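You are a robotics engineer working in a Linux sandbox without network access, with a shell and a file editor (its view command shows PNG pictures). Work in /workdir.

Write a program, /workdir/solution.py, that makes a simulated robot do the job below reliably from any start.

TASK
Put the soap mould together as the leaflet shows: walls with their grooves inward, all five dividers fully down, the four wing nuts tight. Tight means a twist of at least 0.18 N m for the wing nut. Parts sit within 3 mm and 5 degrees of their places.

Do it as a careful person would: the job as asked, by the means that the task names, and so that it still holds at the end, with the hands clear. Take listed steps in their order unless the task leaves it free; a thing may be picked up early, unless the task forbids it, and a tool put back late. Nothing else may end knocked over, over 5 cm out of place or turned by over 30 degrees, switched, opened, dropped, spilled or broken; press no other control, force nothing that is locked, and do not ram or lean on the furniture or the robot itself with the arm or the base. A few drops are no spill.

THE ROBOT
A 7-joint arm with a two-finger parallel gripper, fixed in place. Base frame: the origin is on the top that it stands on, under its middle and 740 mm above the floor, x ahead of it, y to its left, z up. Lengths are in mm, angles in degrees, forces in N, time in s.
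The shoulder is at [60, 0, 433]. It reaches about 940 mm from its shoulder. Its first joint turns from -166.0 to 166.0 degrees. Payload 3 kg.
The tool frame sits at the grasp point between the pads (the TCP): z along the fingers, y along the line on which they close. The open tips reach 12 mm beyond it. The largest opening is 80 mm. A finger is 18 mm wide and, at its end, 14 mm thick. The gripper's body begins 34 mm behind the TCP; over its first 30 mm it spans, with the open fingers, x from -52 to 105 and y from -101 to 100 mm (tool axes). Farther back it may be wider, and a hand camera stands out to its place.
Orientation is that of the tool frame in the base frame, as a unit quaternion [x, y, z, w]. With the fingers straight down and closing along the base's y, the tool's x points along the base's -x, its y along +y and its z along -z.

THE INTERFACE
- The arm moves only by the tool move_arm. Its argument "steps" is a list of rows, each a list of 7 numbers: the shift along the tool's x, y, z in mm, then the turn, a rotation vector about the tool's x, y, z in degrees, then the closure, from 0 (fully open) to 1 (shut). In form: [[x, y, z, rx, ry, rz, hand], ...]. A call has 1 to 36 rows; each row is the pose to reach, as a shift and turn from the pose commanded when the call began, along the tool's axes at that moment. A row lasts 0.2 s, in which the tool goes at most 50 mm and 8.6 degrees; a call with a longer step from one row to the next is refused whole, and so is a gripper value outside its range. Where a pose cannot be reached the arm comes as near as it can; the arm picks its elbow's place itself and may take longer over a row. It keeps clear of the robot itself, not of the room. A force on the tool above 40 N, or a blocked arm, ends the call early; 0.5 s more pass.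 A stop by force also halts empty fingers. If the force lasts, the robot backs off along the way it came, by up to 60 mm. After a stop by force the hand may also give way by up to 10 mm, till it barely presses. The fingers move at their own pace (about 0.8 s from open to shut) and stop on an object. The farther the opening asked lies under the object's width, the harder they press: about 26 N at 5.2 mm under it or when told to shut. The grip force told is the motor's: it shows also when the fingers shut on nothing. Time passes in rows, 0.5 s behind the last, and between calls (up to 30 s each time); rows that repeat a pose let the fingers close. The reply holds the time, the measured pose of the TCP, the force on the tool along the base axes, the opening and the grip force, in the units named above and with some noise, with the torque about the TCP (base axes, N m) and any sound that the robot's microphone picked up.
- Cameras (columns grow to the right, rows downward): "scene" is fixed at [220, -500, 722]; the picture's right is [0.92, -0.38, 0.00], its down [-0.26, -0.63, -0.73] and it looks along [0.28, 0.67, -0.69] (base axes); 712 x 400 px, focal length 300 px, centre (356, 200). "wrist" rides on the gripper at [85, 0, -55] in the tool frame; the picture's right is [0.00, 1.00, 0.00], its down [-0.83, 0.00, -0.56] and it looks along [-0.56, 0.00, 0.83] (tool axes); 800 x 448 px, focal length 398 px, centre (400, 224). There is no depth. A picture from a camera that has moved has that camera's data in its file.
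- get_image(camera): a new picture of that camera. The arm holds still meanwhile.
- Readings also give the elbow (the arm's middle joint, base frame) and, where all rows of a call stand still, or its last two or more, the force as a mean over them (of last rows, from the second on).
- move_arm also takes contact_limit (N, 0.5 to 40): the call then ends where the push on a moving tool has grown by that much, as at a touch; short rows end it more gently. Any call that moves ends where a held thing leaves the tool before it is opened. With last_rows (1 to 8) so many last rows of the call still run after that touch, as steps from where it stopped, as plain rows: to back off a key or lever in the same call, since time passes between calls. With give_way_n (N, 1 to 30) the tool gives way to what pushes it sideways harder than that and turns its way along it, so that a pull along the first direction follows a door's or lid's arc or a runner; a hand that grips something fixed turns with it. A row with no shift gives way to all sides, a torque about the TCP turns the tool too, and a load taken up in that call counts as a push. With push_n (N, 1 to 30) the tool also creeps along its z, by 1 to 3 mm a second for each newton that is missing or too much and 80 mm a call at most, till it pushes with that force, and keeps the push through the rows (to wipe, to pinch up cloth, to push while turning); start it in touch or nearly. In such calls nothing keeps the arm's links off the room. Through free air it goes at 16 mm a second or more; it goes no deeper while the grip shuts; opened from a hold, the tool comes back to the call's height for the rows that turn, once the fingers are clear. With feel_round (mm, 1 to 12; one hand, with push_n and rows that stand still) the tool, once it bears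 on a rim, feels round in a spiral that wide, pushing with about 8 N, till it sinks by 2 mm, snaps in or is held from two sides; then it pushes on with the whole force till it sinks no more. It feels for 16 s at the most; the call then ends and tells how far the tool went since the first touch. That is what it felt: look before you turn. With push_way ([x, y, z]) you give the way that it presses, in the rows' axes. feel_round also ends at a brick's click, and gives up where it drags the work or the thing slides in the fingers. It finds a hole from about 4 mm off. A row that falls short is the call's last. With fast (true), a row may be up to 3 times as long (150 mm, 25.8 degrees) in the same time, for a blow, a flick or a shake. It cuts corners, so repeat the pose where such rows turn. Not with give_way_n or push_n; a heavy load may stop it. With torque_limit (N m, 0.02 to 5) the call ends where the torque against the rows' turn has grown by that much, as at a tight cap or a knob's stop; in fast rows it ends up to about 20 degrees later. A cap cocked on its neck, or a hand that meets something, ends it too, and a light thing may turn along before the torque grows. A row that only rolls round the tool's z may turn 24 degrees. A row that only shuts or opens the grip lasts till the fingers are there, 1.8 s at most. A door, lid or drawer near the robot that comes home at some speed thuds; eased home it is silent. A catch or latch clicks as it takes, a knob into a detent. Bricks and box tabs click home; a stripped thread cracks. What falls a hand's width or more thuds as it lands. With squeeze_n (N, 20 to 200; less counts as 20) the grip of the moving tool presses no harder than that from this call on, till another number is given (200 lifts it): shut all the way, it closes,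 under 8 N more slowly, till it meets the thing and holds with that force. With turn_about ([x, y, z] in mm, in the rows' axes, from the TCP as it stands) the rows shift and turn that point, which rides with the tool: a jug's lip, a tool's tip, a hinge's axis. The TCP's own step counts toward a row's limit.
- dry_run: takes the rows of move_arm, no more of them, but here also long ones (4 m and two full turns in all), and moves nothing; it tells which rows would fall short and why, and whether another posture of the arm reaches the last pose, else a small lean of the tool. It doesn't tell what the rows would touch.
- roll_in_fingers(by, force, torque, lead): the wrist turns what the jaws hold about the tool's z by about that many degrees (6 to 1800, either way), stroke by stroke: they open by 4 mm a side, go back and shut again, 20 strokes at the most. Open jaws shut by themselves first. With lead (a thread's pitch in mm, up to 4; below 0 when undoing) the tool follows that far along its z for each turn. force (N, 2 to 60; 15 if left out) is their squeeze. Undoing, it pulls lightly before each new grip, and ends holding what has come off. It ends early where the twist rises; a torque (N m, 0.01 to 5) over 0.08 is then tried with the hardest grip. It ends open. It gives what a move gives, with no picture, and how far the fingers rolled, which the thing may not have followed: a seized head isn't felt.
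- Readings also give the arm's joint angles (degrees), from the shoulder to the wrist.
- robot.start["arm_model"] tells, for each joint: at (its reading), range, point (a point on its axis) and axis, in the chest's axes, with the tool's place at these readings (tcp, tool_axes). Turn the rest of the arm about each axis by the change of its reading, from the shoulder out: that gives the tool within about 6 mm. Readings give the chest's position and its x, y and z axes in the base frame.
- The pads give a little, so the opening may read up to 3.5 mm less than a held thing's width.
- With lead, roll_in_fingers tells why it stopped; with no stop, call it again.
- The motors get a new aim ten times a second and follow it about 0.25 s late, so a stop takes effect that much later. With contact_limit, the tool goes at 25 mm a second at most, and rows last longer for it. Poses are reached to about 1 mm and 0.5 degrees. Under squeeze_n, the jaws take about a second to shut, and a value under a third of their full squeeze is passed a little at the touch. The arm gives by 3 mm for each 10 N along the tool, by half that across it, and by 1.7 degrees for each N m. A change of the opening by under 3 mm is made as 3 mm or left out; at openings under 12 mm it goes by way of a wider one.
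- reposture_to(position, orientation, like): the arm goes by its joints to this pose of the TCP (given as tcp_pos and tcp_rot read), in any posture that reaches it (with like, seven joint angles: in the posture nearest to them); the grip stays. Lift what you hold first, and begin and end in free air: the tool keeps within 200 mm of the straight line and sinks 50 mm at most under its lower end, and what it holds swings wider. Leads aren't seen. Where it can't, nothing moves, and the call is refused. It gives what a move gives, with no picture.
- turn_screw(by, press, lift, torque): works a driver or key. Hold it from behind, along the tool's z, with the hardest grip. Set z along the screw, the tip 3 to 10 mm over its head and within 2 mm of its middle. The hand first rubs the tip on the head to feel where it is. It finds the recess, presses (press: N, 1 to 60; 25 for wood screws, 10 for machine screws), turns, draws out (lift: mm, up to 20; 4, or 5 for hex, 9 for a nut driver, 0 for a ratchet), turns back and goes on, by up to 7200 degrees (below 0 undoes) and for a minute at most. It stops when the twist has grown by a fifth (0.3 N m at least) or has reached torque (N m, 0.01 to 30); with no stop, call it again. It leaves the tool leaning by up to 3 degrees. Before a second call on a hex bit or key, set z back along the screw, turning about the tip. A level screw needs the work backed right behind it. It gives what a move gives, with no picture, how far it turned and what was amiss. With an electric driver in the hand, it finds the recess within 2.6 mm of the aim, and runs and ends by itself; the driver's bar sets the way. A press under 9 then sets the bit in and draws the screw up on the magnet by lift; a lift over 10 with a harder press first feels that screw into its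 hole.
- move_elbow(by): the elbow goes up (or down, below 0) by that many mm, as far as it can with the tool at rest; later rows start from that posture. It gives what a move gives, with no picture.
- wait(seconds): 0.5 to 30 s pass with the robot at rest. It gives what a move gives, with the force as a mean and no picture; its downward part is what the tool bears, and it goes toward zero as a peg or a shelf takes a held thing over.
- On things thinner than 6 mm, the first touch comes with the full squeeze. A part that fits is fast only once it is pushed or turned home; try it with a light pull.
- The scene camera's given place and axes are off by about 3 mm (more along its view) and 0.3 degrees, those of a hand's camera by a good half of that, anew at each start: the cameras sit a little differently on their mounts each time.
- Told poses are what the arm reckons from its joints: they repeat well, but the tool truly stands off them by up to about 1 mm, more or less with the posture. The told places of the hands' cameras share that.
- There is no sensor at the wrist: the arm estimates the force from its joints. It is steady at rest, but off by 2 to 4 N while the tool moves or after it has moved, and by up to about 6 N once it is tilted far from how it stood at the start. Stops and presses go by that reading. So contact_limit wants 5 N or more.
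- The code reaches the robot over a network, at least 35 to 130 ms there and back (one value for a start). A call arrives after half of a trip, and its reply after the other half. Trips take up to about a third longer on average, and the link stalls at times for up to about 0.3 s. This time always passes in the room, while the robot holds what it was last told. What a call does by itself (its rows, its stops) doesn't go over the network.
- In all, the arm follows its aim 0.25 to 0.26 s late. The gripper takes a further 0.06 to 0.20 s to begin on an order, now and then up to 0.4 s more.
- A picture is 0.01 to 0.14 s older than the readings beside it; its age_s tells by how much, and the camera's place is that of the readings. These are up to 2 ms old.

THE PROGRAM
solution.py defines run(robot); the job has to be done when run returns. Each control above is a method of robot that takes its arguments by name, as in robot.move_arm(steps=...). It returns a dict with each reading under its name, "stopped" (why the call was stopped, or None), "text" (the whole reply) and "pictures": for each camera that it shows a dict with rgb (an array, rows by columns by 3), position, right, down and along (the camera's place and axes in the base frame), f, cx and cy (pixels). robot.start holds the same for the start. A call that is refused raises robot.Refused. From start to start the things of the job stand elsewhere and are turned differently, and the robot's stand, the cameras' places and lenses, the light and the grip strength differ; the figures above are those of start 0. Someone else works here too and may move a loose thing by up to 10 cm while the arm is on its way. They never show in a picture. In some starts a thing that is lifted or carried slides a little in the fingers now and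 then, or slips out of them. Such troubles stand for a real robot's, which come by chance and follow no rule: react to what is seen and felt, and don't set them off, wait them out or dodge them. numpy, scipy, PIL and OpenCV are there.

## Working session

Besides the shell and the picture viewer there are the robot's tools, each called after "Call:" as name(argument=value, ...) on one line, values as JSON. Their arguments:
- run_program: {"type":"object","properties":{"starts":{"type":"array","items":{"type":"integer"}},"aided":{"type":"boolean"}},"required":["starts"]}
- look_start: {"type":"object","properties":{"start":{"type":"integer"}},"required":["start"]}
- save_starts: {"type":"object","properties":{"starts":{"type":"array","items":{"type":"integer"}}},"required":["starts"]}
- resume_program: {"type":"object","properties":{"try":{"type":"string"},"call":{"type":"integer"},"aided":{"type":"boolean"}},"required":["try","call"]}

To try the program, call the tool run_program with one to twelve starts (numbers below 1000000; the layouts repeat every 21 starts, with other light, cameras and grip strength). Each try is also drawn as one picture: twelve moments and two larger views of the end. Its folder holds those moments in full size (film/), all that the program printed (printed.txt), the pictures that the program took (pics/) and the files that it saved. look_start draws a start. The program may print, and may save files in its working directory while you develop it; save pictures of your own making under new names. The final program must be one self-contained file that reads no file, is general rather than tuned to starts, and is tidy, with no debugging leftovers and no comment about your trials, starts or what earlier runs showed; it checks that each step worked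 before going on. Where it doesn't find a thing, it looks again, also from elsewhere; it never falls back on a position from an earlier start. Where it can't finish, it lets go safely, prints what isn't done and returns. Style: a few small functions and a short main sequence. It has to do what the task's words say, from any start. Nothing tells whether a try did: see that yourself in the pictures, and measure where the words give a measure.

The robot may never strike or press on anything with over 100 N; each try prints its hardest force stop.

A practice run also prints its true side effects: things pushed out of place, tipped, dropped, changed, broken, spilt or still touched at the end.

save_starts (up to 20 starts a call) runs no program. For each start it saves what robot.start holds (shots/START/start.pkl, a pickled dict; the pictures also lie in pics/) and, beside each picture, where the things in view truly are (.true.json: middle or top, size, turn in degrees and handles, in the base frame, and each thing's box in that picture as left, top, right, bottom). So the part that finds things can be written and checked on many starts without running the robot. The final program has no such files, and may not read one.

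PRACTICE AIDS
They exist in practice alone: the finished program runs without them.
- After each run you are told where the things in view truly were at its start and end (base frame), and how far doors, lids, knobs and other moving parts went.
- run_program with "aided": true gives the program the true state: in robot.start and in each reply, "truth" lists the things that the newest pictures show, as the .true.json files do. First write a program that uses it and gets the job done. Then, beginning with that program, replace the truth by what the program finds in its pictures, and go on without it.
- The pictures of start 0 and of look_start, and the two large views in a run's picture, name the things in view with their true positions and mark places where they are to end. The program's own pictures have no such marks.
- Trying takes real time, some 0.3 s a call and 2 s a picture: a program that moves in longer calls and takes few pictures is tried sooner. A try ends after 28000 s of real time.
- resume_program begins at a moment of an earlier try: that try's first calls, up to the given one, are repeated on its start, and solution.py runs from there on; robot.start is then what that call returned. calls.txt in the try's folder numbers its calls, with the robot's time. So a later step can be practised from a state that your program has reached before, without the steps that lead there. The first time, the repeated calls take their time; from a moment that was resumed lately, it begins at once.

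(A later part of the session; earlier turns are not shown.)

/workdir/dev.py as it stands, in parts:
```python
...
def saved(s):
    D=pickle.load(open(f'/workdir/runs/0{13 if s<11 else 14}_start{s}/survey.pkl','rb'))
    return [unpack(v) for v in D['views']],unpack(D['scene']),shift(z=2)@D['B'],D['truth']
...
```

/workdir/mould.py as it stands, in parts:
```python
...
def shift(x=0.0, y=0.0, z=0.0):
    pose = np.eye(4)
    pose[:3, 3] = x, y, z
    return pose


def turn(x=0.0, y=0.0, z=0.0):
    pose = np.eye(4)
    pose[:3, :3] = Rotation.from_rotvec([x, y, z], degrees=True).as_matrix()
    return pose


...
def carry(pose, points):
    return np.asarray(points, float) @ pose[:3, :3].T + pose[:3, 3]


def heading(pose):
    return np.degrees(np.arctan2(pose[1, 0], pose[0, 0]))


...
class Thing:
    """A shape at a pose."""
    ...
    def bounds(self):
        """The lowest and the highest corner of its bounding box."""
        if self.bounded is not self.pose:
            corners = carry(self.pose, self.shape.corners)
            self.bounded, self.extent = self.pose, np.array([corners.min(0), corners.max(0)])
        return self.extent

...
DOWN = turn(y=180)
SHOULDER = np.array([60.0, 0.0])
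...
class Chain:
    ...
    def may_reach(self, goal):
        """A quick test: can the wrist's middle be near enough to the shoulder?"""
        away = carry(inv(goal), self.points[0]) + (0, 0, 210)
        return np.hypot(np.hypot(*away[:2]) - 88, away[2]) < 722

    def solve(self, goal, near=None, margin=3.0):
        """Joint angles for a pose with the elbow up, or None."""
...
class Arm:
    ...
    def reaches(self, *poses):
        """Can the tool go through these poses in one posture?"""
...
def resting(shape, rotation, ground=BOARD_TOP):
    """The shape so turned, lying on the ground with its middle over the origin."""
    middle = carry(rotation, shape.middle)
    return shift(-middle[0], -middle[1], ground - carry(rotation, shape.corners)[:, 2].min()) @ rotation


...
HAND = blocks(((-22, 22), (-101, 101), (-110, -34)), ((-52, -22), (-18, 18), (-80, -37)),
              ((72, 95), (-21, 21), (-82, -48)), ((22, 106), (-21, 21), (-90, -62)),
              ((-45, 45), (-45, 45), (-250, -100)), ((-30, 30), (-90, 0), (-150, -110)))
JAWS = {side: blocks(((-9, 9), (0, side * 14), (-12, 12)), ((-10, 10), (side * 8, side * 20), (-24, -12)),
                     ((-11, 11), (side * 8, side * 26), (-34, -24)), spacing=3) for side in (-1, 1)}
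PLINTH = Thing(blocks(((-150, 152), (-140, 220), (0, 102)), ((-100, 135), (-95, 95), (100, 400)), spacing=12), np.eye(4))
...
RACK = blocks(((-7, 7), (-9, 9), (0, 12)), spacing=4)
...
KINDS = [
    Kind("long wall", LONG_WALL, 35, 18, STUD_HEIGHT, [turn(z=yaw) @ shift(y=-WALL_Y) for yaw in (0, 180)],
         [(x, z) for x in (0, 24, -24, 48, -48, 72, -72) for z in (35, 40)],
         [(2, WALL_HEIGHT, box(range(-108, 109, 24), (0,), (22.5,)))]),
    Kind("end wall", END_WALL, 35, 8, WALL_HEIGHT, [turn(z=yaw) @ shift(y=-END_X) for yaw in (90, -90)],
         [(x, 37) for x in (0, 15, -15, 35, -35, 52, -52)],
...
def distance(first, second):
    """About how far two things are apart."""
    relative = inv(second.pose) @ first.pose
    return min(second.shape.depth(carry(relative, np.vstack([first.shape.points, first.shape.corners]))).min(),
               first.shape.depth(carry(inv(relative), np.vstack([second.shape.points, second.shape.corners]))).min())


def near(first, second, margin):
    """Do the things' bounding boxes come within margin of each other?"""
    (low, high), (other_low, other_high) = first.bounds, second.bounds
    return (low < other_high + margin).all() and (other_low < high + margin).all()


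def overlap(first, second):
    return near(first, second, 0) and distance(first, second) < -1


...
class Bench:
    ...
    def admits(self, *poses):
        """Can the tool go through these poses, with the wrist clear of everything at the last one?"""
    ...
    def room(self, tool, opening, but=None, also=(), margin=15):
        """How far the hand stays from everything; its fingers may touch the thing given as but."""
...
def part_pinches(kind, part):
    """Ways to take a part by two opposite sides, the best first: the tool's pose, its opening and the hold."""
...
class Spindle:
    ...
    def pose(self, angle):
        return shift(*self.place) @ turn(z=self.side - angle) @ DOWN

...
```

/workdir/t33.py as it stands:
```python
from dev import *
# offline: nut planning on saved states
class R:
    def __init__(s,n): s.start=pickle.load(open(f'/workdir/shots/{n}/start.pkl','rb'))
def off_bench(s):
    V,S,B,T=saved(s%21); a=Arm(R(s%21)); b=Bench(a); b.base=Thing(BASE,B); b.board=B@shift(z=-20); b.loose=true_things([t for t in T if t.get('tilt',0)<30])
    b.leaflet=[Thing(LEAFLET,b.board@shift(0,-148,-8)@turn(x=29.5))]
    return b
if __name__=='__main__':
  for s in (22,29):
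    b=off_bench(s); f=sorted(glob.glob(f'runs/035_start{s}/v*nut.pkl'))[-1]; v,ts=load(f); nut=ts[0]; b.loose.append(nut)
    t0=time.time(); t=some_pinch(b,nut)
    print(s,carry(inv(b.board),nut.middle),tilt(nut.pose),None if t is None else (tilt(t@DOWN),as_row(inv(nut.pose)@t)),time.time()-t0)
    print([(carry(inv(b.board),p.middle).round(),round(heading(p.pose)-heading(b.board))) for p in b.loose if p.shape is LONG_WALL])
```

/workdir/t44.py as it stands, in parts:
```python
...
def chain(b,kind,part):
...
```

```bash
cd /workdir && cat src/g_nuts.py; cat t44.py; cat summ3.py
```

```text
# ---------------------------------------------------------------- wing nuts

WING_TIPS = np.array([0.0, 0.0, 11.5])
WING_SPAN = 32.0


def look_at_nut(bench, nut):
    """Measures the nut from close by."""
    others = [thing for thing in bench.things if thing is not nut]
    views = bench.look_round(nut.middle, 220, 3, nut)
    spots = specks(views, nut.middle, 40, nut.middle[2], others, 1)
    found, score = fit_nut(spots[0][0], views, others) if spots else (None, 0)
    log("nut", score, found and (found.middle - nut.middle, tilt(found.pose), found.pose[2, 0]), view=views[-1], things=[found or nut])
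    if score < 0.33:
        raise Trouble("a wing nut is not where it was")
    nut.pose = found.pose


def upright_pinch(bench, nut):
    """The tool's pose that takes a standing nut by its wing tips beside the finished mould, or None."""
    also = [Thing(kind.shape, bench.base.pose @ seat) for kind in KINDS for seat in bench.free_seats(kind)]
    tools = [shift(*carry(nut.pose, (0, 0, 15.5))) @ turn(z=heading(nut.pose) + yaw) @ DOWN for yaw in (90, -90)]
    tools.sort(key=lambda tool: -bench.room(tool, 44, nut, also))
    return next((tool for tool in tools if tilt(nut.pose) < 12 and can_go(bench, tool, 44, nut, also)), None)


def least_tilt(grip):
    """How near to upright a nut so held can come on the board, before the hand touches it."""
    return tilt(grip @ DOWN) - (35 if grip[2, 0] < 0 else 46)


def tip_pinches(nut, worst=180):
    """Tool poses that take a lying nut by its wing tips, those first that let it be stood up."""
    ways = [turn(z=heading(nut.pose) + yaw) @ DOWN @ turn(y=lean) for yaw in (90, -90) for lean in range(-34, 48, 3)]
    ways = [(least_tilt(inv(nut.pose) @ way), way) for way in ways]
    for least, way in sorted(ways, key=lambda pair: max(pair[0], 22) + tilt(pair[1] @ DOWN) / 20):
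        if least < worst and abs(nut.pose[2, 0]) < 0.26 and tilt(nut.pose) > 12:
            yield pinching(carry(nut.pose, WING_TIPS), ground_under(nut), way)


def other_pinches(nut):
    """Tool poses that take a nut across its boss or, in a tight place, in any other way."""
    yaws = sorted(range(0, 360, 15), key=lambda yaw: abs(wrap(2 * yaw)))
    for aside, lean, yaw in itertools.product((0, 5, -5), (0, 15, -15, 28, -28), yaws):
        rotation = turn(z=heading(nut.pose) + yaw) @ DOWN @ turn(y=lean)
        yield pinching(carry(nut.pose, (0, 0, 6)) + aside * rotation[:3, 0], ground_under(nut), rotation)


def nut_places(bench, nut, yaws):
    """Free places on the board, turned from outward by the yaws; those near the nut and far from the edge first."""
    spots = [bench.board @ shift(x, y) for y in (135, 150, 165, 180) for x in range(-300, 301, 25)]
    spots = [spot for spot in spots
             if all(other.shape.depth(carry(inv(other.pose), spot[None, :3, 3]))[0] > 42
                    for other in bench.things + bench.racks)]
    costs = [norm(spot[:2, 3] - nut.middle[:2]) / 100 + abs((inv(bench.board) @ spot)[1, 3] - 145) / 25 for spot in spots]
    places = [(cost + extra, spot @ turn(z=90 + yaw)) for cost, spot in zip(costs, spots) for yaw, extra in yaws]
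    return [place for _, place in sorted(places, key=lambda pair: pair[0])]


def standing_place(bench, nut):
    """A pose for the held nut from which it drops onto its foot, on a spot where it can be taken again; or None."""
    grip, side = bench.held.grip, np.sign(nut.pose[2, 1])
    places = nut_places(bench, nut, [(yaw, abs(abs(yaw) - 90) / 30) for yaw in range(-150, 181, 30)])
    for angle in range(0, 41, 4):
        rest = resting(NUT, turn(x=side * angle), 1.5)
        tool = rest @ grip
        if min(tool[2, 3] - tip_depth(tool), carry(tool, HAND.corners)[:, 2].min() - 1) > 1:
            for place in places:
                nuts = (Thing(NUT, shift(*bench.board[:2, 1] * -3) @ place @ turn(z=yaw)) for yaw in (-15, 15))
                if can_go(bench, place @ tool, 46) and all(upright_pinch(bench, nut) is not None for nut in nuts):
                    return place @ rest
    return None


def lying_place(bench, nut, by_tips):
    """A pose for the held nut on a free spot, where the hand can lean well over it next time."""
    grip, places = bench.held.grip, nut_places(bench, nut, [(yaw, abs(yaw) / 30) for yaw in range(-150, 181, 30)])
    rotation = turn(z=-np.degrees(np.arctan2(nut.pose[1, 2], nut.pose[0, 2]))) @ shift(*-nut.pose[:3, 3]) @ nut.pose
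    flat = resting(NUT, turn(z=90) @ turn(x=99), 0)
    for choosy, angle in itertools.product((True, False), (tilt(nut.pose) - 99, 20, 0) if by_tips else (0,)):
        rest = resting(NUT, turn(y=-angle) @ rotation, 1.5)
        rest = shift(z=max(1.5 + tip_depth(rest @ grip) - (rest @ grip)[2, 3], 0)) @ rest
        for place in places:
            if can_go(bench, place @ rest @ grip, 46):
                if not choosy or any(can_go(bench, tool, 52) for tool in tip_pinches(Thing(NUT, place @ flat), 25)):
                    return place @ rest
    raise Trouble("no free spot for a wing nut")


def carry_low(bench, goal, via=()):
    """Carries the held nut to goal, by way of the points via and no higher than the things on the way need."""
    arm = bench.arm
    turns = [arm.aim] + arm.arc(goal)[0]
    corners = np.array([arm.aim[:2, 3], *via, goal[:2, 3]])
    marks = np.cumsum([0, *norm(np.diff(corners, axis=0), axis=1) + 1])
    shares, poses = np.linspace(0, 1, len(turns) + int(marks[-1] / 30) + 1), []
    for share in shares:
        index, rest = divmod(share * (len(turns) - 1), 1)
        poses.append(between(turns[int(index)], turns[min(int(index) + 1, len(turns) - 1)], rest))
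        poses[-1][:3, 3] = *(np.interp(share * marks[-1], marks, values) for values in corners.T), 0
    for height in np.arange(min(arm.aim[2, 3], goal[2, 3]), CRUISE, 15):
        way = [shift(z=height) @ pose for pose in poses]
        if all(bench.room(pose, arm.opening, margin=12) > 10 for pose in way) and arm.reaches(*way):
            log("low", height, len(way), round(marks[-1]))
            arm.go(way[0])
            arm.go(*way[1:])
            return arm.go(goal, contact_limit=10)
    log("NOT LOW")
    arm.travel(goal)


def see_nut(bench):
    """Measures how a nut sits that is held by its wing tips; returns the picture and the nut in it."""
    arm, held = bench.arm, bench.held
    view = arm.look()
    guesses = [Thing(NUT, view.tool @ inv(held.grip) @ shift(*WING_TIPS) @ turn(x=angle) @ shift(*-WING_TIPS))
               for angle in (0, 15, -15, 35, -35)]
    nut, score = ranked(guesses, [view], (2, 3, 3, 15, 5, 5), reaches=(10, 8, 6, 4, 3, 2, 2))[0]
    log("held nut", score, as_row(held.grip @ inv(view.tool) @ nut.pose), view=view, things=[nut])
    if score < 0.4 or arm.opening < WING_SPAN - 4:
        raise Trouble("a wing nut has slipped in the fingers")
    held.grip = inv(nut.pose) @ view.tool
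    return view, nut


def some_pinch(bench, nut):
    tools = itertools.chain(tip_pinches(nut), other_pinches(nut))
    return next((tool for tool in tools if can_go(bench, tool, 44, nut)), None)


def turn_up(bench, nut, tool):
    """Takes a nut and sets it down on a free spot, standing if the hand can lean far enough."""
    log("pick", tilt(tool @ DOWN), least_tilt(inv(nut.pose) @ tool))
    pinch(bench, nut, tool, 44, True)
    pose = standing_place(bench, nut)
    pose = lying_place(bench, nut, bench.arm.opening > WING_SPAN - 4) if pose is None else pose
    log("set down", tilt(pose), tilt(pose @ bench.held.grip @ DOWN), carry(inv(bench.board), pose[:3, 3]))
    carry_low(bench, shift(z=20) @ pose @ bench.held.grip)
    return set_down(bench, pose)


def stand_nut(bench, nut):
    """Turns the nut until it stands where it can be taken from above; returns it so, or None if it is out of reach."""
    for _ in range(7):
        look_at_nut(bench, nut)
        if upright_pinch(bench, nut) is not None:
            return nut
        tool = some_pinch(bench, nut)
        if tool is None:
            log("NO PINCH")
            return None
        nut = turn_up(bench, nut, tool)
    raise Trouble("a wing nut does not stand up")


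def stand_nuts(bench):
    """Stands the nuts up while the walls are not yet in the hand's way."""
    for nut in sorted(bench.nuts, key=lambda nut: -carry(inv(bench.board), nut.middle)[1]):
        if upright_pinch(bench, nut) is None:
            stand_nut(bench, nut)


# ---------------------------------------------------------------- screwing

STROKE_END = 30.0
GRIP_HEIGHT = 15.5


class Spindle:
    """Poses of the tool on a stud's axis, by the angle that the arm's last joint has turned."""

    def __init__(self, bench, stud):
        self.arm, self.place = bench.arm, carry(bench.base.pose, (*stud, WALL_HEIGHT + GRIP_HEIGHT))
        self.side, self.angle = bearing(self.place), STROKE_END - 180

    def pose(self, angle):
        return shift(*self.place) @ turn(z=self.side - angle) @ DOWN

    def spin(self, angle, step, **options):
        """Turns the tool to that angle at the height where it is."""
        angles = np.linspace(self.angle, angle, int(abs(angle - self.angle) / step) + 2)[1:]
        rise = shift(z=self.arm.aim[2, 3] - self.place[2])
        stopped = self.arm.follow([rise @ self.pose(between) for between in angles], **options)
        middle = (self.angle + angle) / 2
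        self.angle = middle + as_row(inv(self.pose(middle)) @ self.arm.pose)[5]
        return stopped


def start_nut(bench, stud):
    """Sets the held nut over the stud and starts it on the thread."""
    arm, held = bench.arm, bench.held
    spindle = Spindle(bench, stud)
    yaw = heading(spindle.pose(spindle.angle) @ inv(held.grip)) - heading(bench.base.pose)
    seat = shift(*stud) @ turn(z=yaw)
    beside = bench.base.pose @ shift(0.45 * stud[0], 0, STUD_HEIGHT + 8) @ seat @ held.grip
    corner = carry(bench.base.pose, (1.45 * stud[0], carry(inv(bench.base.pose), arm.pose[:3, 3])[1], 0))
    if arm.reaches(beside):
        carry_low(bench, beside, [corner[:2]])
    for attempt in range(10):
        hover(bench, seat, STUD_HEIGHT + 8, see_nut)
        top = bench.base.pose @ shift(z=STUD_HEIGHT) @ spiral(attempt) @ seat @ held.grip
        arm.settle(shift(z=3) @ top, tolerance=0.3)
        stopped = arm.line(shift(z=-9) @ top, step=2, contact_limit=6)
        log("stud", attempt, stopped, as_row(inv(top) @ arm.pose), arm.force)
        if arm.pose[2, 3] < top[2, 3] - 3.5:
            break
    else:
        raise Trouble("a wing nut does not go on its stud")
    nut = arm.pose @ inv(held.grip)
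    arm.follow([nut @ turn(z=-angle) @ held.grip for angle in range(8, 161, 8)], push_n=4)
    log("started", (inv(top) @ arm.pose)[:3, 3], arm.force, arm.opening)
    bench.held = None
    bench.seated.append((NUT, inv(bench.base.pose) @ arm.pose @ inv(held.grip)))
    arm.jaws(44)
    arm.go(shift(z=30) @ arm.aim)


def nut_on(bench, stud):
    """Looks at the nut on a stud; returns its pose on the base."""
    arm, spindle = bench.arm, Spindle(bench, stud)
    others = [(shape, pose) for shape, pose in bench.seated if shape is not NUT or norm(pose[:2, 3] - stud) > 10]
    for side, angle in enumerate((0, -90, -150)):
        if side or norm(arm.pose[:2, 3] - spindle.place[:2]) > 10:
            arm.travel(shift(z=40) @ spindle.pose(angle))
        view, old = arm.look(), bench.base.pose
        if bench.refit_mould([view]) < 0.3:
            bench.base.pose = old
            raise Trouble("the mould is not where it was")
        guesses = [Thing(NUT, bench.base.pose @ shift(*stud, WALL_HEIGHT + height) @ turn(z=yaw))
                   for height in (0, 3.5, 7) for yaw in range(0, 180, 15)]
        mould = [bench.base] + [Thing(shape, bench.base.pose @ pose) for shape, pose in others]
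        nut, score = ranked(guesses, [view], (0.5, 0.5, 3, 1, 1, 15), mould, (8, 6, 4, 3, 2, 2))[0]
        log("nut on", score, as_row(inv(bench.base.pose @ shift(*stud, WALL_HEIGHT)) @ nut.pose), view=view, things=mould + [nut])
        if score > 0.36:
            bench.seated = others + [(NUT, inv(bench.base.pose) @ nut.pose)]
            return bench.seated[-1][1]
    bench.seated = others
    raise Trouble("a wing nut is not on its stud")


def feels_tight(spindle):
    """Turns on in small steps, until the twist is clearly high or clearly low."""
    twists = []
    while spindle.angle < STROKE_END + 70:
        spindle.spin(spindle.angle + 4, 5)
        twists.append(spindle.arm.reply["torque"][2])
        if len(twists) > 1 and (np.mean(twists[-2:]) < 0.17 or np.mean(twists[-2:]) > 0.6):
            break
        if len(twists) > 3 and np.mean(twists[-4:]) > 0.42:
            break
    log("twists", np.array(twists), spindle.arm.opening)
    return len(twists) > 1 and np.mean(twists[-2:]) > 0.33


def tighten(bench, stud):
    """Screws the nut down by half turns, with the fingers across its boss and between its wings."""
    arm, nut = bench.arm, nut_on(bench, stud)
    spindle = Spindle(bench, stud)
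    phase = (spindle.side - heading(bench.base.pose @ nut) - STROKE_END) % 180 + STROKE_END - 180
    arm.travel(shift(z=30) @ spindle.pose(phase), 0)
    arm.go(spindle.pose(phase), contact_limit=8)
    spindle.angle = phase
    for stroke in range(24):
        arm.jaws(0)
        if not 9 < arm.opening < 16:
            raise Trouble("the fingers missed a wing nut on its stud")
        tight = False
        while not tight and spindle.angle < STROKE_END - 2:
            tight = spindle.spin(STROKE_END, 10, torque_limit=0.35) and feels_tight(spindle)
        arm.jaws(42)
        if tight:
            log("tight", stroke)
            return arm.go(shift(z=30) @ arm.aim)
        arm.checked(spindle.spin(spindle.angle - 180, 22))
    raise Trouble("a wing nut does not get tight")


def fasten(bench, stud):
    """Puts a wing nut on the stud and tightens it."""
    if not any(shape is NUT and norm(pose[:2, 3] - stud) < 10 for shape, pose in bench.seated):
        place = carry(bench.base.pose, (*stud, 0))
        nuts = sorted(bench.nuts, key=lambda nut: norm(nut.middle - place) + tilt(nut.pose) * 5)
        nut = next(filter(None, (stand_nut(bench, nut) for nut in nuts)), None)
        if nut is None:
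            raise Trouble("a wing nut is missing or out of reach")
        pinch(bench, nut, upright_pinch(bench, nut), 44, False)
        start_nut(bench, stud)
    tighten(bench, stud)
    if nut_on(bench, stud)[2, 3] > WALL_HEIGHT + 2:
        raise Trouble("a wing nut is not down on the wall")
from dev import *
from t33 import off_bench
M.log=lambda *a,**k:None
np.set_printoptions(precision=0)
def racks(b): b.racks=[Thing(RACK,p.pose@shift(s*k.rack)) for k in KINDS for s in (-1,1) for p in b.loose if p.shape is k.shape and k.rack]
def chain(b,kind,part):
    for step in range(3):
        t0=time.time(); plan=plan_grasp(b,kind,part)
        if plan: print('   take',as_row(plan[0].grip)[:3],'lean %.0f'%tilt(plan[0].way(part)[2]@DOWN),'%.1fs'%(time.time()-t0)); return
        got=next(((t,o,h) for t,o,h in part_pinches(kind,part) if can_go(b,t,o,part)),None)
        if got is None: print('   NO PINCH %.1fs'%(time.time()-t0)); return
        t,o,h=got; t1=time.time(); b.loose.remove(part); b.held=Held(kind.shape,inv(part.pose)@t); g0=b.held.grip; square_up(b.held,h[0],h[2]); b.arm.pose=t; b.arm.opening=h[1]
        try: pose=resting_place(b,kind)
        except Trouble as e: print('   ',e,time.time()-t1); return
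        part=Thing(kind.shape,pose); b.loose.append(part)
        print('   pinch',h[0],h[2],'open %.0f lean %.0f'%(o,tilt(t@DOWN)),'%.1fs'%(t1-t0),'->',carry(inv(b.board),part.middle),pose[2,:3],'lean %.0f'%tilt(pose@b.held.grip@DOWN),'%.1fs'%(time.time()-t1),flush=True)
for s,k,x,y,yaw,roll,ground in ((2,0,400,110,75.7,95,0),(17,0,300,35,90,-90,8),(4,0,300,35,90,90,8),(4,1,-255,-58,0,90,20),(15,1,-255,-58,0,-90,20),(4,2,255,30,90,90,8),(15,2,195,30,90,-90,20),(4,3,-255,140,0,-90,8),(15,3,-255,40,0,90,20),(1,3,-255,40,0,40,8)):
    b=off_bench(s); racks(b); kind=KINDS[k]
    for kk in KINDS[:k]:
        b.loose=[p for p in b.loose if p.shape is not kk.shape]; b.seated+=[(kk.shape,q) for q in kk.seats]
    part=Thing(kind.shape,shift(z=-8)@b.board@shift(x,y)@turn(z=yaw)@resting(kind.shape,turn(x=roll),ground))
    b.loose=[p for p in b.loose if not overlap(p,part)]+[part]
    print(s,kind.name,part.middle,flush=True); chain(b,kind,part)
import sys,glob,re
for d in sorted(glob.glob(f'runs/{sys.argv[1]}_start*'),key=lambda d:int(d.split('start')[1])):
    L=open(d+'/log.txt').read().split('\n')
    picks=sum(l.startswith('pick') for l in L)
    downs=''.join(l.split()[1] for l in L if l.startswith('down'))
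    studs=''.join(l.split()[1] for l in L if l.startswith('stud'))
    lows=[l.split()[1].split('.')[0] if l.startswith('low') else 'X' for l in L if l.startswith(('low','NOT LOW'))]
    print('==',d[5:],'picks',picks,'downs',downs,'studs',studs,'tight',[int(l.split()[1]) for l in L if l.startswith('tight')],'low',' '.join(lows),'|',open(d+'/printed.txt').read()[-150:].strip())
    for i,l in enumerate(L):
        if l.startswith(('TROUBLE','REPOST','STILL','NO PINCH','levelled')): print('   ',i+1,re.sub(r'the arm was stopped: stopped in row|; the commanded pose is now the measured one|TROUBLE ','',l)[:150])
```

Call:
look_start(start=2)

```text
time: 0.0
tcp_pos: [447.3, 138.8, 297.5]
tcp_rot: [0.0, 1.0, 0.0, 0.0]
ft_force: [0.0, 0.0, 0.0]
torque: [0.0, 0.0, 0.0]
opening: 80.1
grip_force: 0.1
joint angles: [17.7, -10.4, 2.1, 152.9, 0.6, 37.6, 19.3]
elbow: [82.2, 10.1, 759.1]
chest position: [0.3, -0.1, 432.9]
chest axes: [[1.0, 0.0, 0.0], [0.0, 1.0, 0.0], [0.0, 0.0, 1.0]]
pictures: runs/040_start2/pics/000_scene.png, runs/040_start2/pics/000_wrist.png
```

```bash
cd /workdir && cat t33.py | head -30; python summ3.py 037; nproc
```

```text
from dev import *
# offline: nut planning on saved states
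class R:
    def __init__(s,n): s.start=pickle.load(open(f'/workdir/shots/{n}/start.pkl','rb'))
def off_bench(s):
    V,S,B,T=saved(s%21); a=Arm(R(s%21)); b=Bench(a); b.base=Thing(BASE,B); b.board=B@shift(z=-20); b.loose=true_things([t for t in T if t.get('tilt',0)<30])
    b.leaflet=[Thing(LEAFLET,b.board@shift(0,-148,-8)@turn(x=29.5))]
    return b
if __name__=='__main__':
  for s in (22,29):
    b=off_bench(s); f=sorted(glob.glob(f'runs/035_start{s}/v*nut.pkl'))[-1]; v,ts=load(f); nut=ts[0]; b.loose.append(nut)
    t0=time.time(); t=some_pinch(b,nut)
    print(s,carry(inv(b.board),nut.middle),tilt(nut.pose),None if t is None else (tilt(t@DOWN),as_row(inv(nut.pose)@t)),time.time()-t0)
    print([(carry(inv(b.board),p.middle).round(),round(heading(p.pose)-heading(b.board))) for p in b.loose if p.shape is LONG_WALL])
== 037_start36 picks 8 downs 0100000000 studs 0101234012012345 tight [11, 11, 11, 11] low 73 103 73 70 58 43 73 103 118 118 73 | The mould is together.
    44 stand_nuts a wing nut is not where it was 319.40 [ 458.  -393.8   65.4] 44.50
== 037_start37 picks 48 downs 0100000000 studs 001200 tight [11, 11, 11, 11] low 47 58 70 70 40 70 70 73 73 70 70 70 55 55 118 70 70 70 40 70 70 73 70 70 40 40 70 70 40 70 70 40 40 55 55 70 70 70 70 70 70 70 40 70 70 70 73 102 42 70 118 57 | The mould is together.
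    61 stand_nuts a wing nut does not stand up 382.00 [614.8 -60.  146. ] 28.20
    121 stand_nuts a wing nut does not stand up 773.00 [562.2  -5.9 145.3] 28.20
    181 stand_nuts a wing nut does not stand up 1217.60 [649.7 -94.7 145. ] 28.20
    249 stand_nuts a wing nut does not stand up 1702.40 [ 674.5 -140.8  146.2] 28.20
    331 stand_nuts a wing nut does not stand up 2203.80 [562.2  -6.5 145.8] 28.10
== 037_start38 picks 16 downs  studs  tight [] low 32 73 40 55 70 70 70 73 73 72 72 58 70 88 70 70 | Not done: the long walls, the end walls, the long dividers, the cross dividers, the wing nuts (no way to grip the long wall).
    61 stand_nuts a wing nut does not stand up 397.30 [577.3 290.4 146.6] 28.10
    86 stand_nuts  17: the held thing left the tool 558.70 [414.2 307.6  73.8] 0.00
    104 stand_nuts  17: the held thing left the tool 660.90 [685.8 295.   72. ] 0.00
    122 stand_nuts  1: the held thing left the tool 758.60 [682.7 287.2  72.3] 0.00
    174 place  8: the held thing left the tool 1171.00 [819.6 174.2 150. ] 0.00
    185 place no way to grip the long wall 1207.80 [497.2 224.9 208.3] 79.50
    196 place no way to grip the long wall 1271.30 [497.1 225.6 208.4] 79.50
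    207 place no way to grip the long wall 1334.90 [497.5 225.5 208.8] 79.50
    218 place no way to grip the long wall 1398.60 [497.8 225.3 209. ] 79.50
    229 place no way to grip the long wall 1462.10 [496.9 224.7 208.5] 79.50
== 037_start39 picks 12 downs 000000000 studs 0012340120 tight [11, 11, 11, 11] low 65 73 87 58 73 55 73 71 40 72 103 72 127 103 58 | The mould is together.
    17 stand_nuts the fingers missed a wing nut 95.50 [397.9 469.5  23.4] 0.00
    33 stand_nuts the fingers missed a wing nut 188.40 [388.8 478.5  25. ] 0.00
    49 stand_nuts the fingers missed a wing nut 285.60 [391.2 476.8  23.6] 0.00
    75 stand_nuts  19: the held thing left the tool 460.60 [523.1 416.7  72.8] 0.00
    251 fasten a wing nut has slipped in the fingers 1706.40 [662.9 171.8 108.7] 30.80
    252 STILL HELD
== 037_start40 picks 10 downs 0123400000000 studs 00123400 tight [11, 11, 11, 11] low 62 73 58 73 87 58 40 40 40 40 74 104 119 104 | The mould is together.
    5 stand_nuts the base of the mould is not to be seen 23.10 [ 506.9 -255.1  471.4] 80.10
    10 stand_nuts the base of the mould is not to be seen 49.00 [ 506.2 -256.2  471.4] 80.10
    15 stand_nuts the base of the mould is not to be seen 75.00 [ 505.4 -256.7  472. ] 80.10
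== 037_start41 picks 24 downs 000000000 studs 01234000 tight [11, 0, 11, 11, 11] low 56 58 73 70 55 70 70 88 55 58 70 70 55 40 70 40 40 40 70 70 70 70 40 102 103 118 58 | The mould is together.
    95 stand_nuts a wing nut is not where it was 663.40 [573.4 295.3  66.7] 44.40
    155 stand_nuts a wing nut does not stand up 1049.60 [521.2 294.9 146.1] 28.10
    298 fasten the mould is not where it was 1922.90 [665.4 218.3 118.1] 42.20
== 037_start42 picks 8 downs 012345678900000000 studs 01200120 tight [11, 11, 11, 11] low 94 73 40 73 40 71 73 73 103 103 119 | The mould is together.
== 037_start43 picks 23 downs 0123400001234567890123456789012345678901234567890123456789 studs  tight [] low 62 57 55 55 70 70 71 73 73 103 58 58 70 40 55 55 55 40 40 41 | the cross dividers, the wing nuts (the arm was stopped: stopped in row 7: the held thing left the tool; the commanded pose is now the measured one).
    19 stand_nuts a part has slipped out of the fingers 105.20 [ 711.7 -173.2   45.1] 0.00
    80 stand_nuts  12: the held thing left the tool 553.00 [ 799.  -188.1   73.3] 0.00
    116 stand_nuts a wing nut is not where it was 823.50 [620.2 -52.5  65.7] 43.20
    160 stand_nuts  5: the held thing left the tool 1125.20 [600.4 -37.9  41. ] 0.00
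    192 stand_nuts  14: the held thing left the tool 1335.90 [617.7 -56.5  41.1] 0.00
    222 stand_nuts  5: the held thing left the tool 1519.20 [616.3 -54.9  40.9] 0.00
    284 levelled [-0.26 -0.84 -0.56 -0.01  0.79 -0.32] [-1.3 -0.7  2.7]
    290 levelled [-0.75  0.26  0.74 -0.14  0.37  0.08] [-1.8 -2.3 -0.5]
    296 levelled [-0.06 -0.95 -1.68 -0.01  0.68 -0.21] [-1.8 -1.2 -3.5]
    302 levelled [-0.12  0.14  0.52 -0.    0.81  0.  ] [-1.9  0.1 -1.2]
    308 levelled [0.   0.13 0.68 0.13 0.62 0.03] [-0.6  0.4  0.5]
    314 levelled [ 0.84  0.83 -1.01  0.35  0.83  0.17] [-1.  -2.5 -1. ]
    320 levelled [ 0.36 -1.19  0.52  0.21  0.78  0.04] [-1.  -1.3 -0.8]
    326 levelled [ 0.23  0.12 -2.63  0.16  0.84  0.07] [-0.4 -2.7 -0.4]
    332 levelled [-0.7  -0.05 -2.12 -0.14  0.74 -0.01] [-1.8 -0.3  0.1]
    338 levelled [ 0.9  -0.49  0.25  0.15  0.52 -0.18] [-2.7 -2.   0.4]
    339 place the long divider does not go in 2018.70 [ 575.8 -124.3  127.3] 3.00
    340 STILL HELD
    358 levelled [-1.16 -1.12 -1.26 -0.13  1.13 -0.1 ] [-2.5 -0.4 -1.3]
    364 levelled [-0.73  0.42  0.87 -0.14  0.7  -0.32] [-2.   0.9  2.1]
    370 levelled [-1.19  0.5   0.91 -0.15  0.69  0.05] [-1.7 -2.6 -1. ]
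    376 levelled [-1.19  0.35  0.4  -0.16  0.74 -0.06] [-1.3 -0.2  1.1]
    382 levelled [-1.64 -0.83  0.8   0.05  0.67 -0.06] [-1.5 -1.6 -0.3]
    388 levelled [-0.52  0.36  0.8  -0.02  0.82 -0.22] [-2.3 -1.1  1. ]
    394 levelled [-1.03  0.    0.47  0.01  0.56 -0.21] [-1.9 -0.3  1.8]
    400 levelled [-1.01 -0.44  0.5  -0.13  0.91 -0.25] [-3.3 -1.1 -0.3]
    406 levelled [-1.3  -0.18  0.85 -0.08  0.74 -0.22] [-2.7 -1.7  2. ]
    412 levelled [-0.3  -0.4   0.78 -0.26  0.31  0.14] [-3.  -1.8 -1. ]
    413 place the long divider does not go in 2346.30 [ 580.3 -129.4  130. ] 3.00
    414 STILL HELD
    432 levelled [ 0.01 -1.1  -0.72 -0.08  0.96  0.08] [-1.7  0.5  1.9]
    438 levelled [ 0.1   0.28  0.44 -0.04  0.74 -0.09] [-2.1 -3.5  1.9]
    444 levelled [ 0.09 -0.45  1.12  0.17  0.88  0.05] [-2.  -1.   3.8]
    450 levelled [1.14 0.33 0.69 0.33 0.69 0.16] [-1.6 -2.3 -1.3]
    456 levelled [ 0.06 -0.27 -0.04  0.1   0.81 -0.3 ] [-0.2 -2.5  0.8]
    462 levelled [ 0.82 -0.06  0.41  0.17  0.65  0.15] [-1.3  0.5  0.2]
    468 levelled [ 0.11 -0.24 -1.05  0.01  0.65 -0.12] [-2.1 -1.5  0.4]
    474 levelled [-0.42  0.26  0.82  0.06  0.78  0.03] [-2.7 -0.3  1.3]
    480 levelled [-0.38 -0.3  -1.09  0.28  0.59 -0.01] [-2.1 -1.8 -1. ]
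    486 levelled [-0.15 -0.1  -1.14  0.14  0.98  0.07] [-2.3 -1.1  3.7]
    487 place the long divider does not go in 2658.20 [ 575.2 -125.2  128.6] 3.00
    488 STILL HELD
    506 levelled [-0.11  0.1  -2.31  0.01  0.14 -0.06] [-2.3 -0.7  1.2]
    512 levelled [-0.99  0.34 -0.5  -0.17  0.09  0.05] [-1.4 -0.9  0.6]
    518 levelled [-0.21 -0.3  -0.79  0.02  1.02 -0.18] [-1.  -2.1  0.6]
    524 levelled [-0.69  0.27  0.03 -0.22  0.69  0.34] [-1.3 -0.9 -0.2]
    530 levelled [-0.2  -0.41  0.05 -0.19  0.81  0.29] [-0.8 -2.2  0.5]
    536 levelled [-0.16 -0.46  0.13 -0.15  0.67  0.19] [-0.4 -3.7  2.3]
    542 levelled [-0.43 -0.2  -0.31 -0.06  0.65 -0.19] [ 0.7 -1.7  0.7]
    548 levelled [ 0.04 -0.09 -0.01 -0.09  0.9  -0.17] [-1.2 -2.4  0.5]
    554 levelled [-0.19  0.18  0.23 -0.04  0.77 -0.2 ] [ 0.2 -2.8  1.3]
    560 levelled [-0.61  0.44  0.21 -0.21  0.96 -0.08] [-1.1 -2.2 -1.2]
    561 place the long divider does not go in 2990.20 [ 579.9 -129.   136.4] 2.60
    562 STILL HELD
    580 levelled [-1.17 -0.74 -2.37 -0.29  0.31 -0.01] [-0.5 -1.9  0.8]
    586 levelled [-0.56  0.43 -0.85 -0.18  0.52 -0.23] [-2.4 -2.2  3.4]
    592 levelled [-0.96 -1.    0.76  0.12  0.91  0.03] [-1.8 -1.3  2.5]
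    598 levelled [-1.11 -0.93 -0.08  0.07  0.82  0.02] [-0.2 -1.   1.7]
    604 levelled [-0.56 -0.27  0.36  0.04  0.45 -0.08] [-0.6 -0.6  2.7]
    610 levelled [-1.43  0.57 -0.09  0.21  0.51  0.27] [-2.8 -1.5  1.3]
    616 levelled [-0.89 -0.44  0.19  0.08  0.82 -0.14] [-1.3 -1.7  3.3]
    622 levelled [-0.78  0.75  0.    0.04  0.72  0.05] [-2.2 -3.4  2.6]
    628 levelled [-0.62 -0.54 -1.48 -0.11  0.67 -0.1 ] [ 0.2 -1.5 -0.4]
    634 levelled [-0.63 -0.02  0.76  0.09  0.56 -0.12] [ 1.2 -0.8 -1.5]
    635 place the long divider does not go in 3326.60 [ 579.3 -130.   137.9] 2.60
    636 STILL HELD
    649 place  7: the held thing left the tool 3422.30 [ 700.9 -314.2  155.3] 0.00
== 037_start45 picks 15 downs 010123000001234567890123456789 studs  tight [] low 32 58 73 70 70 40 40 40 87 58 70 70 58 73 | topped in row 2: the force on the tool changed by as much as was asked; the commanded pose now lies on the row's line, as far along as the tool got).
    31 stand_nuts a wing nut is not where it was 205.40 [ 663.3 -148.5   65.7] 43.30
    196 levelled [-0.16 -0.31  1.44  0.07 -0.38  0.04] [-2.  -1.6  0.9]
    202 levelled [-0.22 -0.88  0.12  0.05 -0.46 -0.34] [-2.5 -1.1  1.1]
    208 levelled [ 0.12 -1.36 -0.42  0.26 -0.53 -0.05] [-1.3 -1.4  0.8]
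    214 levelled [-0.44 -0.12  0.61  0.12 -0.67  0.15] [-0.8 -1.7  1.9]
    220 levelled [ 0.87 -0.35 -0.52  0.16 -0.67 -0.04] [-1.3 -2.   1.9]
    226 levelled [-0.42 -0.73  0.02  0.21 -0.66 -0.09] [-0.2 -0.9  2.1]
    232 levelled [-0.54  0.06 -0.2  -0.05 -0.37 -0.03] [-2.2 -1.4 -0.5]
    238 levelled [ 0.09 -0.82  0.48 -0.2  -0.36  0.4 ] [-0.7 -0.3  1.1]
    244 levelled [-0.19 -0.36 -0.32  0.16 -0.63 -0.17] [-1.6 -0.8  2.7]
    250 levelled [  0.68  -0.76 -10.91  -0.18  -0.83   0.08] [-0.8 -1.2 -0.4]
    251 place the cross divider does not go in 1436.00 [ 420.7 -142.9  146.2] 3.10
    252 STILL HELD
    270 levelled [-0.95 -0.23 -0.02  0.06 -0.16  0.05] [-0.3 -0.4  0. ]
    276 levelled [-0.05 -0.44 -0.21  0.12 -0.17 -0.17] [-2.3 -0.3  4.7]
    282 levelled [ 0.15 -0.07  0.65  0.23 -0.19  0.09] [-1.8 -0.8  1.8]
    288 levelled [-0.51 -0.11 -0.23 -0.01 -0.46  0.04] [-0.8 -1.1  0.6]
    294 levelled [-0.37 -0.04 -1.63  0.13 -0.45 -0.15] [-1.3 -0.8 -0.2]
    300 levelled [-0.45 -1.44  0.42 -0.06 -0.67 -0.02] [-1.2 -0.6  0.5]
    306 levelled [ 0.15  0.05  0.35  0.22 -0.39 -0.17] [-0.6 -1.8 -0.4]
    312 levelled [-0.49 -1.11  0.14  0.19 -0.58 -0.  ] [-1.5 -1.6  0.8]
    318 levelled [ 0.23 -0.48 -0.44  0.01 -0.78  0.05] [-0.5 -2.   1.8]
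    324 levelled [ 0.29  0.27  0.26 -0.16 -0.56  0.24] [-2.2 -1.3  2.6]
    325 place the cross divider does not go in 1729.10 [ 421.7 -143.3  147.1] 3.10
    326 STILL HELD
    327 place the arm was stop 1735.80 [ 765.6 -277.1  117.8] 3.10
    328 STILL HELD
    329 place the arm was stop 1740.90 [ 766.2 -276.8  117.7] 3.10
    330 STILL HELD
    331 place the arm was stop 1746.20 [ 766.1 -276.8  117.7] 3.10
    332 STILL HELD
    333 place the arm was stop 1751.50 [ 765.6 -276.7  117.7] 3.10
    334 STILL HELD
== 037_start46 picks 9 downs 000000000 studs 00001 tight [11, 11, 11, 11] low 88 70 70 86 73 73 88 73 103 118 119 55 104 | The mould is together.
    33 stand_nuts  5: the held thing left the tool 215.60 [375.  367.6  70.9] 0.00
    140 place  7: the held thing left the tool 870.50 [313.1 180.6 169.5] 0.00
    153 place  8: the held thing left the tool 948.70 [321.3 191.2 169.2] 0.00
    218 fasten a wing nut is not where it was 1689.20 [291.3 316.   69.7] 42.50
== 037_start47 picks 10 downs 0100000000 studs 00123401201 tight [11, 11, 11, 11] low 58 73 40 40 70 115 58 55 70 103 133 103 58 | The mould is together.
    54 stand_nuts  3: the held thing left the tool 391.30 [649.  102.1  33.3] 0.00
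    80 stand_nuts a wing nut is not where it was 570.50 [390.  110.8 154.4] 46.50
== 037_start48 picks 21 downs 0100000000 studs 0101234010 tight [11, 11, 11, 11, 0] low 65 55 58 116 73 70 73 70 70 70 70 70 70 70 70 70 70 70 70 40 103 103 118 73 | The mould is together.
    99 stand_nuts a wing nut does not stand up 719.20 [527.4  91.8 144.8] 28.10
    113 stand_nuts a wing nut is not where it was 815.50 [527.2  91.5  65.5] 44.00
    322 fasten the mould is not where it was 2451.10 [440.2  15.2 119.9] 42.80
2
```

View /workdir/runs/040_start2/pics/000_scene.png

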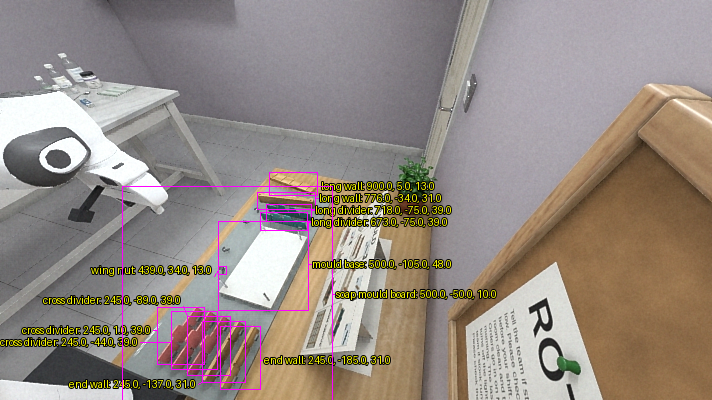

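```bash
cd /workdir && cat > t45.py <<'E'
from dev import *
from t33 import off_bench
from collections import Counter
M.log=lambda *a,**k:None
np.set_printoptions(precision=0)
def racks(b): b.racks=[Thing(RACK,p.pose@shift(s*k.rack)) for k in KINDS for s in (-1,1) for p in b.loose if p.shape is k.shape and k.rack]
def case(s,k,x,y,yaw,roll,ground):
    b=off_bench(s); racks(b); kind=KINDS[k]
    for kk in KINDS[:k]:
        b.loose=[p for p in b.loose if p.shape is not kk.shape]; b.seated+=[(kk.shape,q) for q in kk.seats]
    part=Thing(kind.shape,shift(z=-8)@b.board@shift(x,y)@turn(z=yaw)@resting(kind.shape,turn(x=roll),ground))
    b.loose=[p for p in b.loose if not overlap(p,part)]+[part]
    return b,kind,part
CASES=((2,0,400,110,75.7,95,0),(17,0,300,35,90,-90,8),(4,0,300,35,90,90,8),(4,1,-255,-58,0,90,20),(15,1,-255,-58,0,-90,20),(4,2,255,30,90,90,8),(15,2,195,30,90,-90,20),(4,3,-255,140,0,-90,8),(15,3,-255,40,0,90,20),(1,3,-255,40,0,40,8))
if __name__=='__main__':
  for c in CASES:
    b,kind,part=case(*c); C=Counter()
    for t,o,h in part_pinches(kind,part):
        if not b.arm.chain.may_reach(t): C['far']+=1; continue
        if b.room(t,o,part,(),2)<=1.5:
            hand=Thing(HAND,t); fs=[Thing(JAWS[side],t@shift(y=side*o/2)) for side in (-1,1)]
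            if hand.bounds[0][2]-8<1.5: C['hand low']+=1; continue
            for nm,piece in (('hand',hand),('fing',fs[0]),('fing',fs[1])):
                hit=[th for th in [*b.things,*b.leaflet,*b.racks,PLINTH] if (piece is hand or th is not part) and near(piece,th,2) and distance(piece,th)<=1.5]
                if hit: C[nm+'-'+([k for k,v in vars(M).items() if v is hit[0].shape]+['plinth'])[0]]+=1; break
            continue
        if not b.arm.reaches(t): C['no ik']+=1; continue
        if not b.arm.reaches(shift(z=115)@t): C['no ik above']+=1; continue
        if not b.admits(shift(z=115)@t,t): C['wrist']+=1; continue
        C['ok']+=1
        if C['ok']>10: break
    print(c,kind.name,part.middle,dict(C),flush=True)
E
time python t45.py
```

```text
(2, 0, 400, 110, 75.7, 95, 0) long wall [900.   5.  11.] {'far': 6788, 'hand low': 20, 'hand-LONG_WALL': 32}
(17, 0, 300, 35, 90, -90, 8) long wall [850. 180.  17.] {'far': 4864, 'hand low': 92, 'hand-LONG_WALL': 258, 'hand-LEAFLET': 15, 'fing-LONG_WALL': 34, 'hand-LONG_DIVIDER': 437}
(4, 0, 300, 35, 90, 90, 8) long wall [686. 516.  17.] {'far': 5190, 'hand low': 62, 'hand-LONG_WALL': 426, 'hand-LONG_DIVIDER': 20, 'fing-LONG_WALL': 2}
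(4, 1, -255, -58, 0, 90, 20) end wall [360.  58.  24.] {'hand low': 420, 'hand-END_WALL': 1574, 'hand-BASE': 267, 'fing-END_WALL': 617, 'fing-RACK': 226, 'hand-plinth': 3, 'hand-CROSS_DIVIDER': 790, 'hand-LONG_WALL': 70, 'hand-LEAFLET': 23}
(15, 1, -255, -58, 0, -90, 20) end wall [  58. -289.   24.] {'hand low': 420, 'hand-END_WALL': 1574, 'hand-BASE': 267, 'hand-plinth': 104, 'hand-CROSS_DIVIDER': 790, 'hand-LONG_WALL': 70, 'fing-RACK': 186, 'fing-END_WALL': 542, 'hand-LEAFLET': 23, 'ok': 5, 'no ik': 9}
(4, 2, 255, 30, 90, 90, 8) long divider [658. 481.  10.] {'far': 266, 'hand-LONG_DIVIDER': 471, 'ok': 4, 'fing-LONG_DIVIDER': 8, 'hand low': 43, 'hand-LONG_WALL': 2}
(15, 2, 195, 30, 90, -90, 20) long divider [ 438. -545.   22.] {'hand low': 4, 'hand-BASE': 68, 'hand-END_WALL': 58, 'hand-LONG_WALL': 19, 'ok': 11, 'hand-LONG_DIVIDER': 11, 'fing-RACK': 4, 'no ik': 1}
(4, 3, -255, 140, 0, -90, 8) cross divider [220. 198.  10.] {'hand low': 65, 'hand-plinth': 31, 'hand-CROSS_DIVIDER': 453, 'fing-RACK': 4, 'fing-CROSS_DIVIDER': 6, 'hand-BASE': 18}
(15, 3, -255, 40, 0, 90, 20) cross divider [ 127. -219.   22.] {'hand low': 93, 'fing-CROSS_DIVIDER': 36, 'hand-CROSS_DIVIDER': 1299, 'hand-LONG_WALL': 29, 'hand-plinth': 63, 'hand-BASE': 113, 'hand-END_WALL': 24}
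(1, 3, -255, 40, 0, 40, 8) cross divider [375.  29.  32.] {'fing-CROSS_DIVIDER': 34, 'hand-CROSS_DIVIDER': 4}
real	0m54.928s
user	0m54.278s
sys	0m0.302s
```

```bash
cd /workdir && cat > t46.py <<'E'
from dev import *
from t33 import off_bench
b=off_bench(2); ch=b.arm.chain
print(ch.low,ch.high); print(ch.points)
for z in (25,60,140):
  for name,rots in (('pitch cam in',lambda l:DOWN@turn(y=-l)),('pitch cam out',lambda l:turn(z=180)@DOWN@turn(y=l)),('roll+',lambda l:turn(y=-l)@turn(z=90)@DOWN),('roll-',lambda l:turn(y=-l)@turn(z=-90)@DOWN)):
    out=[]
    for l in (0,8,16,24,32,40):
        r=700
        while r<1000 and ch.solve(shift(60+r,0,z)@rots(l)) is not None: r+=5
        out.append(r-5)
    print(z,name,rots(20)[:3,2],out)
for s in range(21):
    V,S,B,T=saved(s); print(s,B[:2,3].round(),round(heading(B)),[(carry(inv(B),t['centre'])[:2].round().tolist(),round(norm(np.array(t['centre'][:2])-SHOULDER))) for t in T if t['name']=='long wall'])
E
time python t46.py
```

```text
[-164.  -99. -164.    6. -115.  -33. -209.] [164.  99. 164. 174. 115. 179. 119.]
[[ 60.3  -0.1 432.9]
 [ 60.3  -0.1 432.9]
 [  5.7 -17.5 743.7]
 [ 82.1  10.  758.6]
 [364.6 109.5 504.6]
 [364.6 109.5 504.6]
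 [447.7 138.5 397.6]]
25 pitch cam in [ 0.34  0.   -0.94] [775, 800, 820, 835, 845, 845]
25 pitch cam out [ 0.34 -0.   -0.94] [775, 800, 820, 835, 845, 850]
25 roll+ [ 0.34  0.   -0.94] [775, 800, 820, 835, 845, 845]
25 roll- [ 0.34 -0.   -0.94] [775, 800, 820, 835, 845, 845]
60 pitch cam in [ 0.34  0.   -0.94] [785, 810, 830, 850, 860, 865]
60 pitch cam out [ 0.34 -0.   -0.94] [785, 810, 830, 850, 860, 865]
60 roll+ [ 0.34  0.   -0.94] [785, 810, 830, 850, 860, 865]
60 roll- [ 0.34 -0.   -0.94] [785, 810, 830, 850, 860, 865]
140 pitch cam in [ 0.34  0.   -0.94] [800, 825, 850, 870, 885, 890]
140 pitch cam out [ 0.34 -0.   -0.94] [800, 825, 850, 870, 885, 890]
140 roll+ [ 0.34  0.   -0.94] [800, 825, 850, 870, 885, 890]
140 roll- [ 0.34 -0.   -0.94] [800, 825, 850, 870, 885, 890]
0 [ 500. -105.] 0 [([374.0, 89.0], 814), ([270.0, 30.0], 714)]
1 [ 527. -180.] -45 [([334.0, -18.0], 812), ([270.0, 30.0], 764)]
2 [ 500. -105.] 0 [([400.0, 110.0], 840), ([276.0, 71.0], 717)]
3 [ 492. -215.] -45 [([375.0, 45.0], 856), ([262.0, -59.0], 726)]
4 [499. 279.] 45 [([346.0, 63.0], 855), ([269.0, 30.0], 782)]
5 [550. -55.] 0 [([359.0, -24.0], 853), ([270.0, 30.0], 760)]
6 [550. -55.] 0 [([359.0, 14.0], 850), ([270.0, 30.0], 760)]
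7 [550. 195.] 0 [([325.0, 30.0], 845), ([270.0, 30.0], 793)]
8 [500. 195.] 0 [([353.0, 50.0], 830), ([270.0, 30.0], 745)]
9 [500. 195.] 0 [([325.0, 123.0], 828), ([270.0, 30.0], 745)]
10 [500. 195.] 0 [([350.0, 49.0], 827), ([270.0, 30.0], 745)]
11 [500. 195.] 0 [([325.0, 30.0], 797), ([270.0, 30.0], 745)]
12 [550. 145.] 0 [([325.0, 30.0], 834), ([274.0, 52.0], 789)]
13 [500. 195.] 0 [([357.0, 1.0], 821), ([270.0, 30.0], 745)]
14 [550. 145.] 0 [([353.0, 15.0], 858), ([289.0, 91.0], 814)]
15 [ 279. -428.] -45 [([371.0, 103.0], 829), ([270.0, 31.0], 737)]
16 [ 527. -180.] -45 [([318.0, -44.0], 792), ([270.0, 30.0], 764)]
17 [550. 145.] 0 [([349.0, 27.0], 856), ([270.0, 30.0], 780)]
18 [550. 245.] 0 [([331.0, -5.0], 855), ([256.0, 5.0], 787)]
19 [550. -55.] 0 [([369.0, 43.0], 859), ([270.0, 30.0], 760)]
20 [550. 145.] 0 [([351.0, 27.0], 858), ([270.0, 30.0], 780)]
real	0m4.017s
user	0m3.739s
sys	0m0.337s
```

```bash
cd /workdir && python - <<'E'
s=open('t45.py').read()
s=s.replace("    b.loose=[p for p in b.loose if not overlap(p,part)]+[part]","    b.seated+=[(kind.shape,q) for q in kind.seats[1:]]; b.loose=[p for p in b.loose if not overlap(p,part) and p.shape is not kind.shape]+[part]")
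open('t45.py','w').write(s)
E
time python t45.py
```

```text
(2, 0, 400, 110, 75.7, 95, 0) long wall [900.   5.  11.] {'far': 6788, 'hand low': 20, 'hand-LONG_WALL': 4, 'no ik': 24, 'ok': 4}
(17, 0, 300, 35, 90, -90, 8) long wall [850. 180.  17.] {'far': 4152, 'hand low': 92, 'hand-LONG_DIVIDER': 563, 'hand-LEAFLET': 17, 'no ik': 11, 'ok': 11}
(4, 0, 300, 35, 90, 90, 8) long wall [686. 516.  17.] {'far': 5083, 'hand low': 62, 'hand-LONG_DIVIDER': 420, 'hand-LONG_WALL': 2, 'no ik': 6, 'ok': 11}
(4, 1, -255, -58, 0, 90, 20) end wall [360.  58.  24.] {'hand low': 288, 'hand-CROSS_DIVIDER': 496, 'hand-BASE': 127, 'fing-RACK': 98, 'hand-plinth': 3, 'hand-LONG_WALL': 18, 'no ik': 19, 'ok': 11, 'hand-END_WALL': 11, 'hand-LEAFLET': 9, 'no ik above': 1}
(15, 1, -255, -58, 0, -90, 20) end wall [  58. -289.   24.] {'hand low': 272, 'hand-CROSS_DIVIDER': 424, 'hand-BASE': 109, 'hand-plinth': 38, 'hand-LONG_WALL': 17, 'fing-RACK': 44, 'no ik': 13, 'ok': 11, 'hand-END_WALL': 7, 'hand-LEAFLET': 6}
(4, 2, 255, 30, 90, 90, 8) long divider [658. 481.  10.] {'far': 34, 'ok': 11}
(15, 2, 195, 30, 90, -90, 20) long divider [ 438. -545.   22.] {'hand low': 4, 'hand-BASE': 36, 'hand-END_WALL': 19, 'hand-LONG_WALL': 5, 'ok': 11}
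(4, 3, -255, 140, 0, -90, 8) cross divider [220. 198.  10.] {'hand low': 6, 'hand-plinth': 158, 'no ik above': 10, 'no ik': 9, 'fing-RACK': 53, 'ok': 11, 'hand-BASE': 1}
(15, 3, -255, 40, 0, 90, 20) cross divider [ 127. -219.   22.] {'hand low': 2, 'ok': 11, 'no ik': 30, 'hand-plinth': 88, 'no ik above': 14, 'hand-LONG_WALL': 5, 'fing-RACK': 26, 'hand-BASE': 4}
(1, 3, -255, 40, 0, 40, 8) cross divider [375.  29.  32.] {'no ik': 18, 'wrist': 2, 'no ik above': 1, 'ok': 11}
real	0m16.268s
user	0m16.236s
sys	0m0.164s
```

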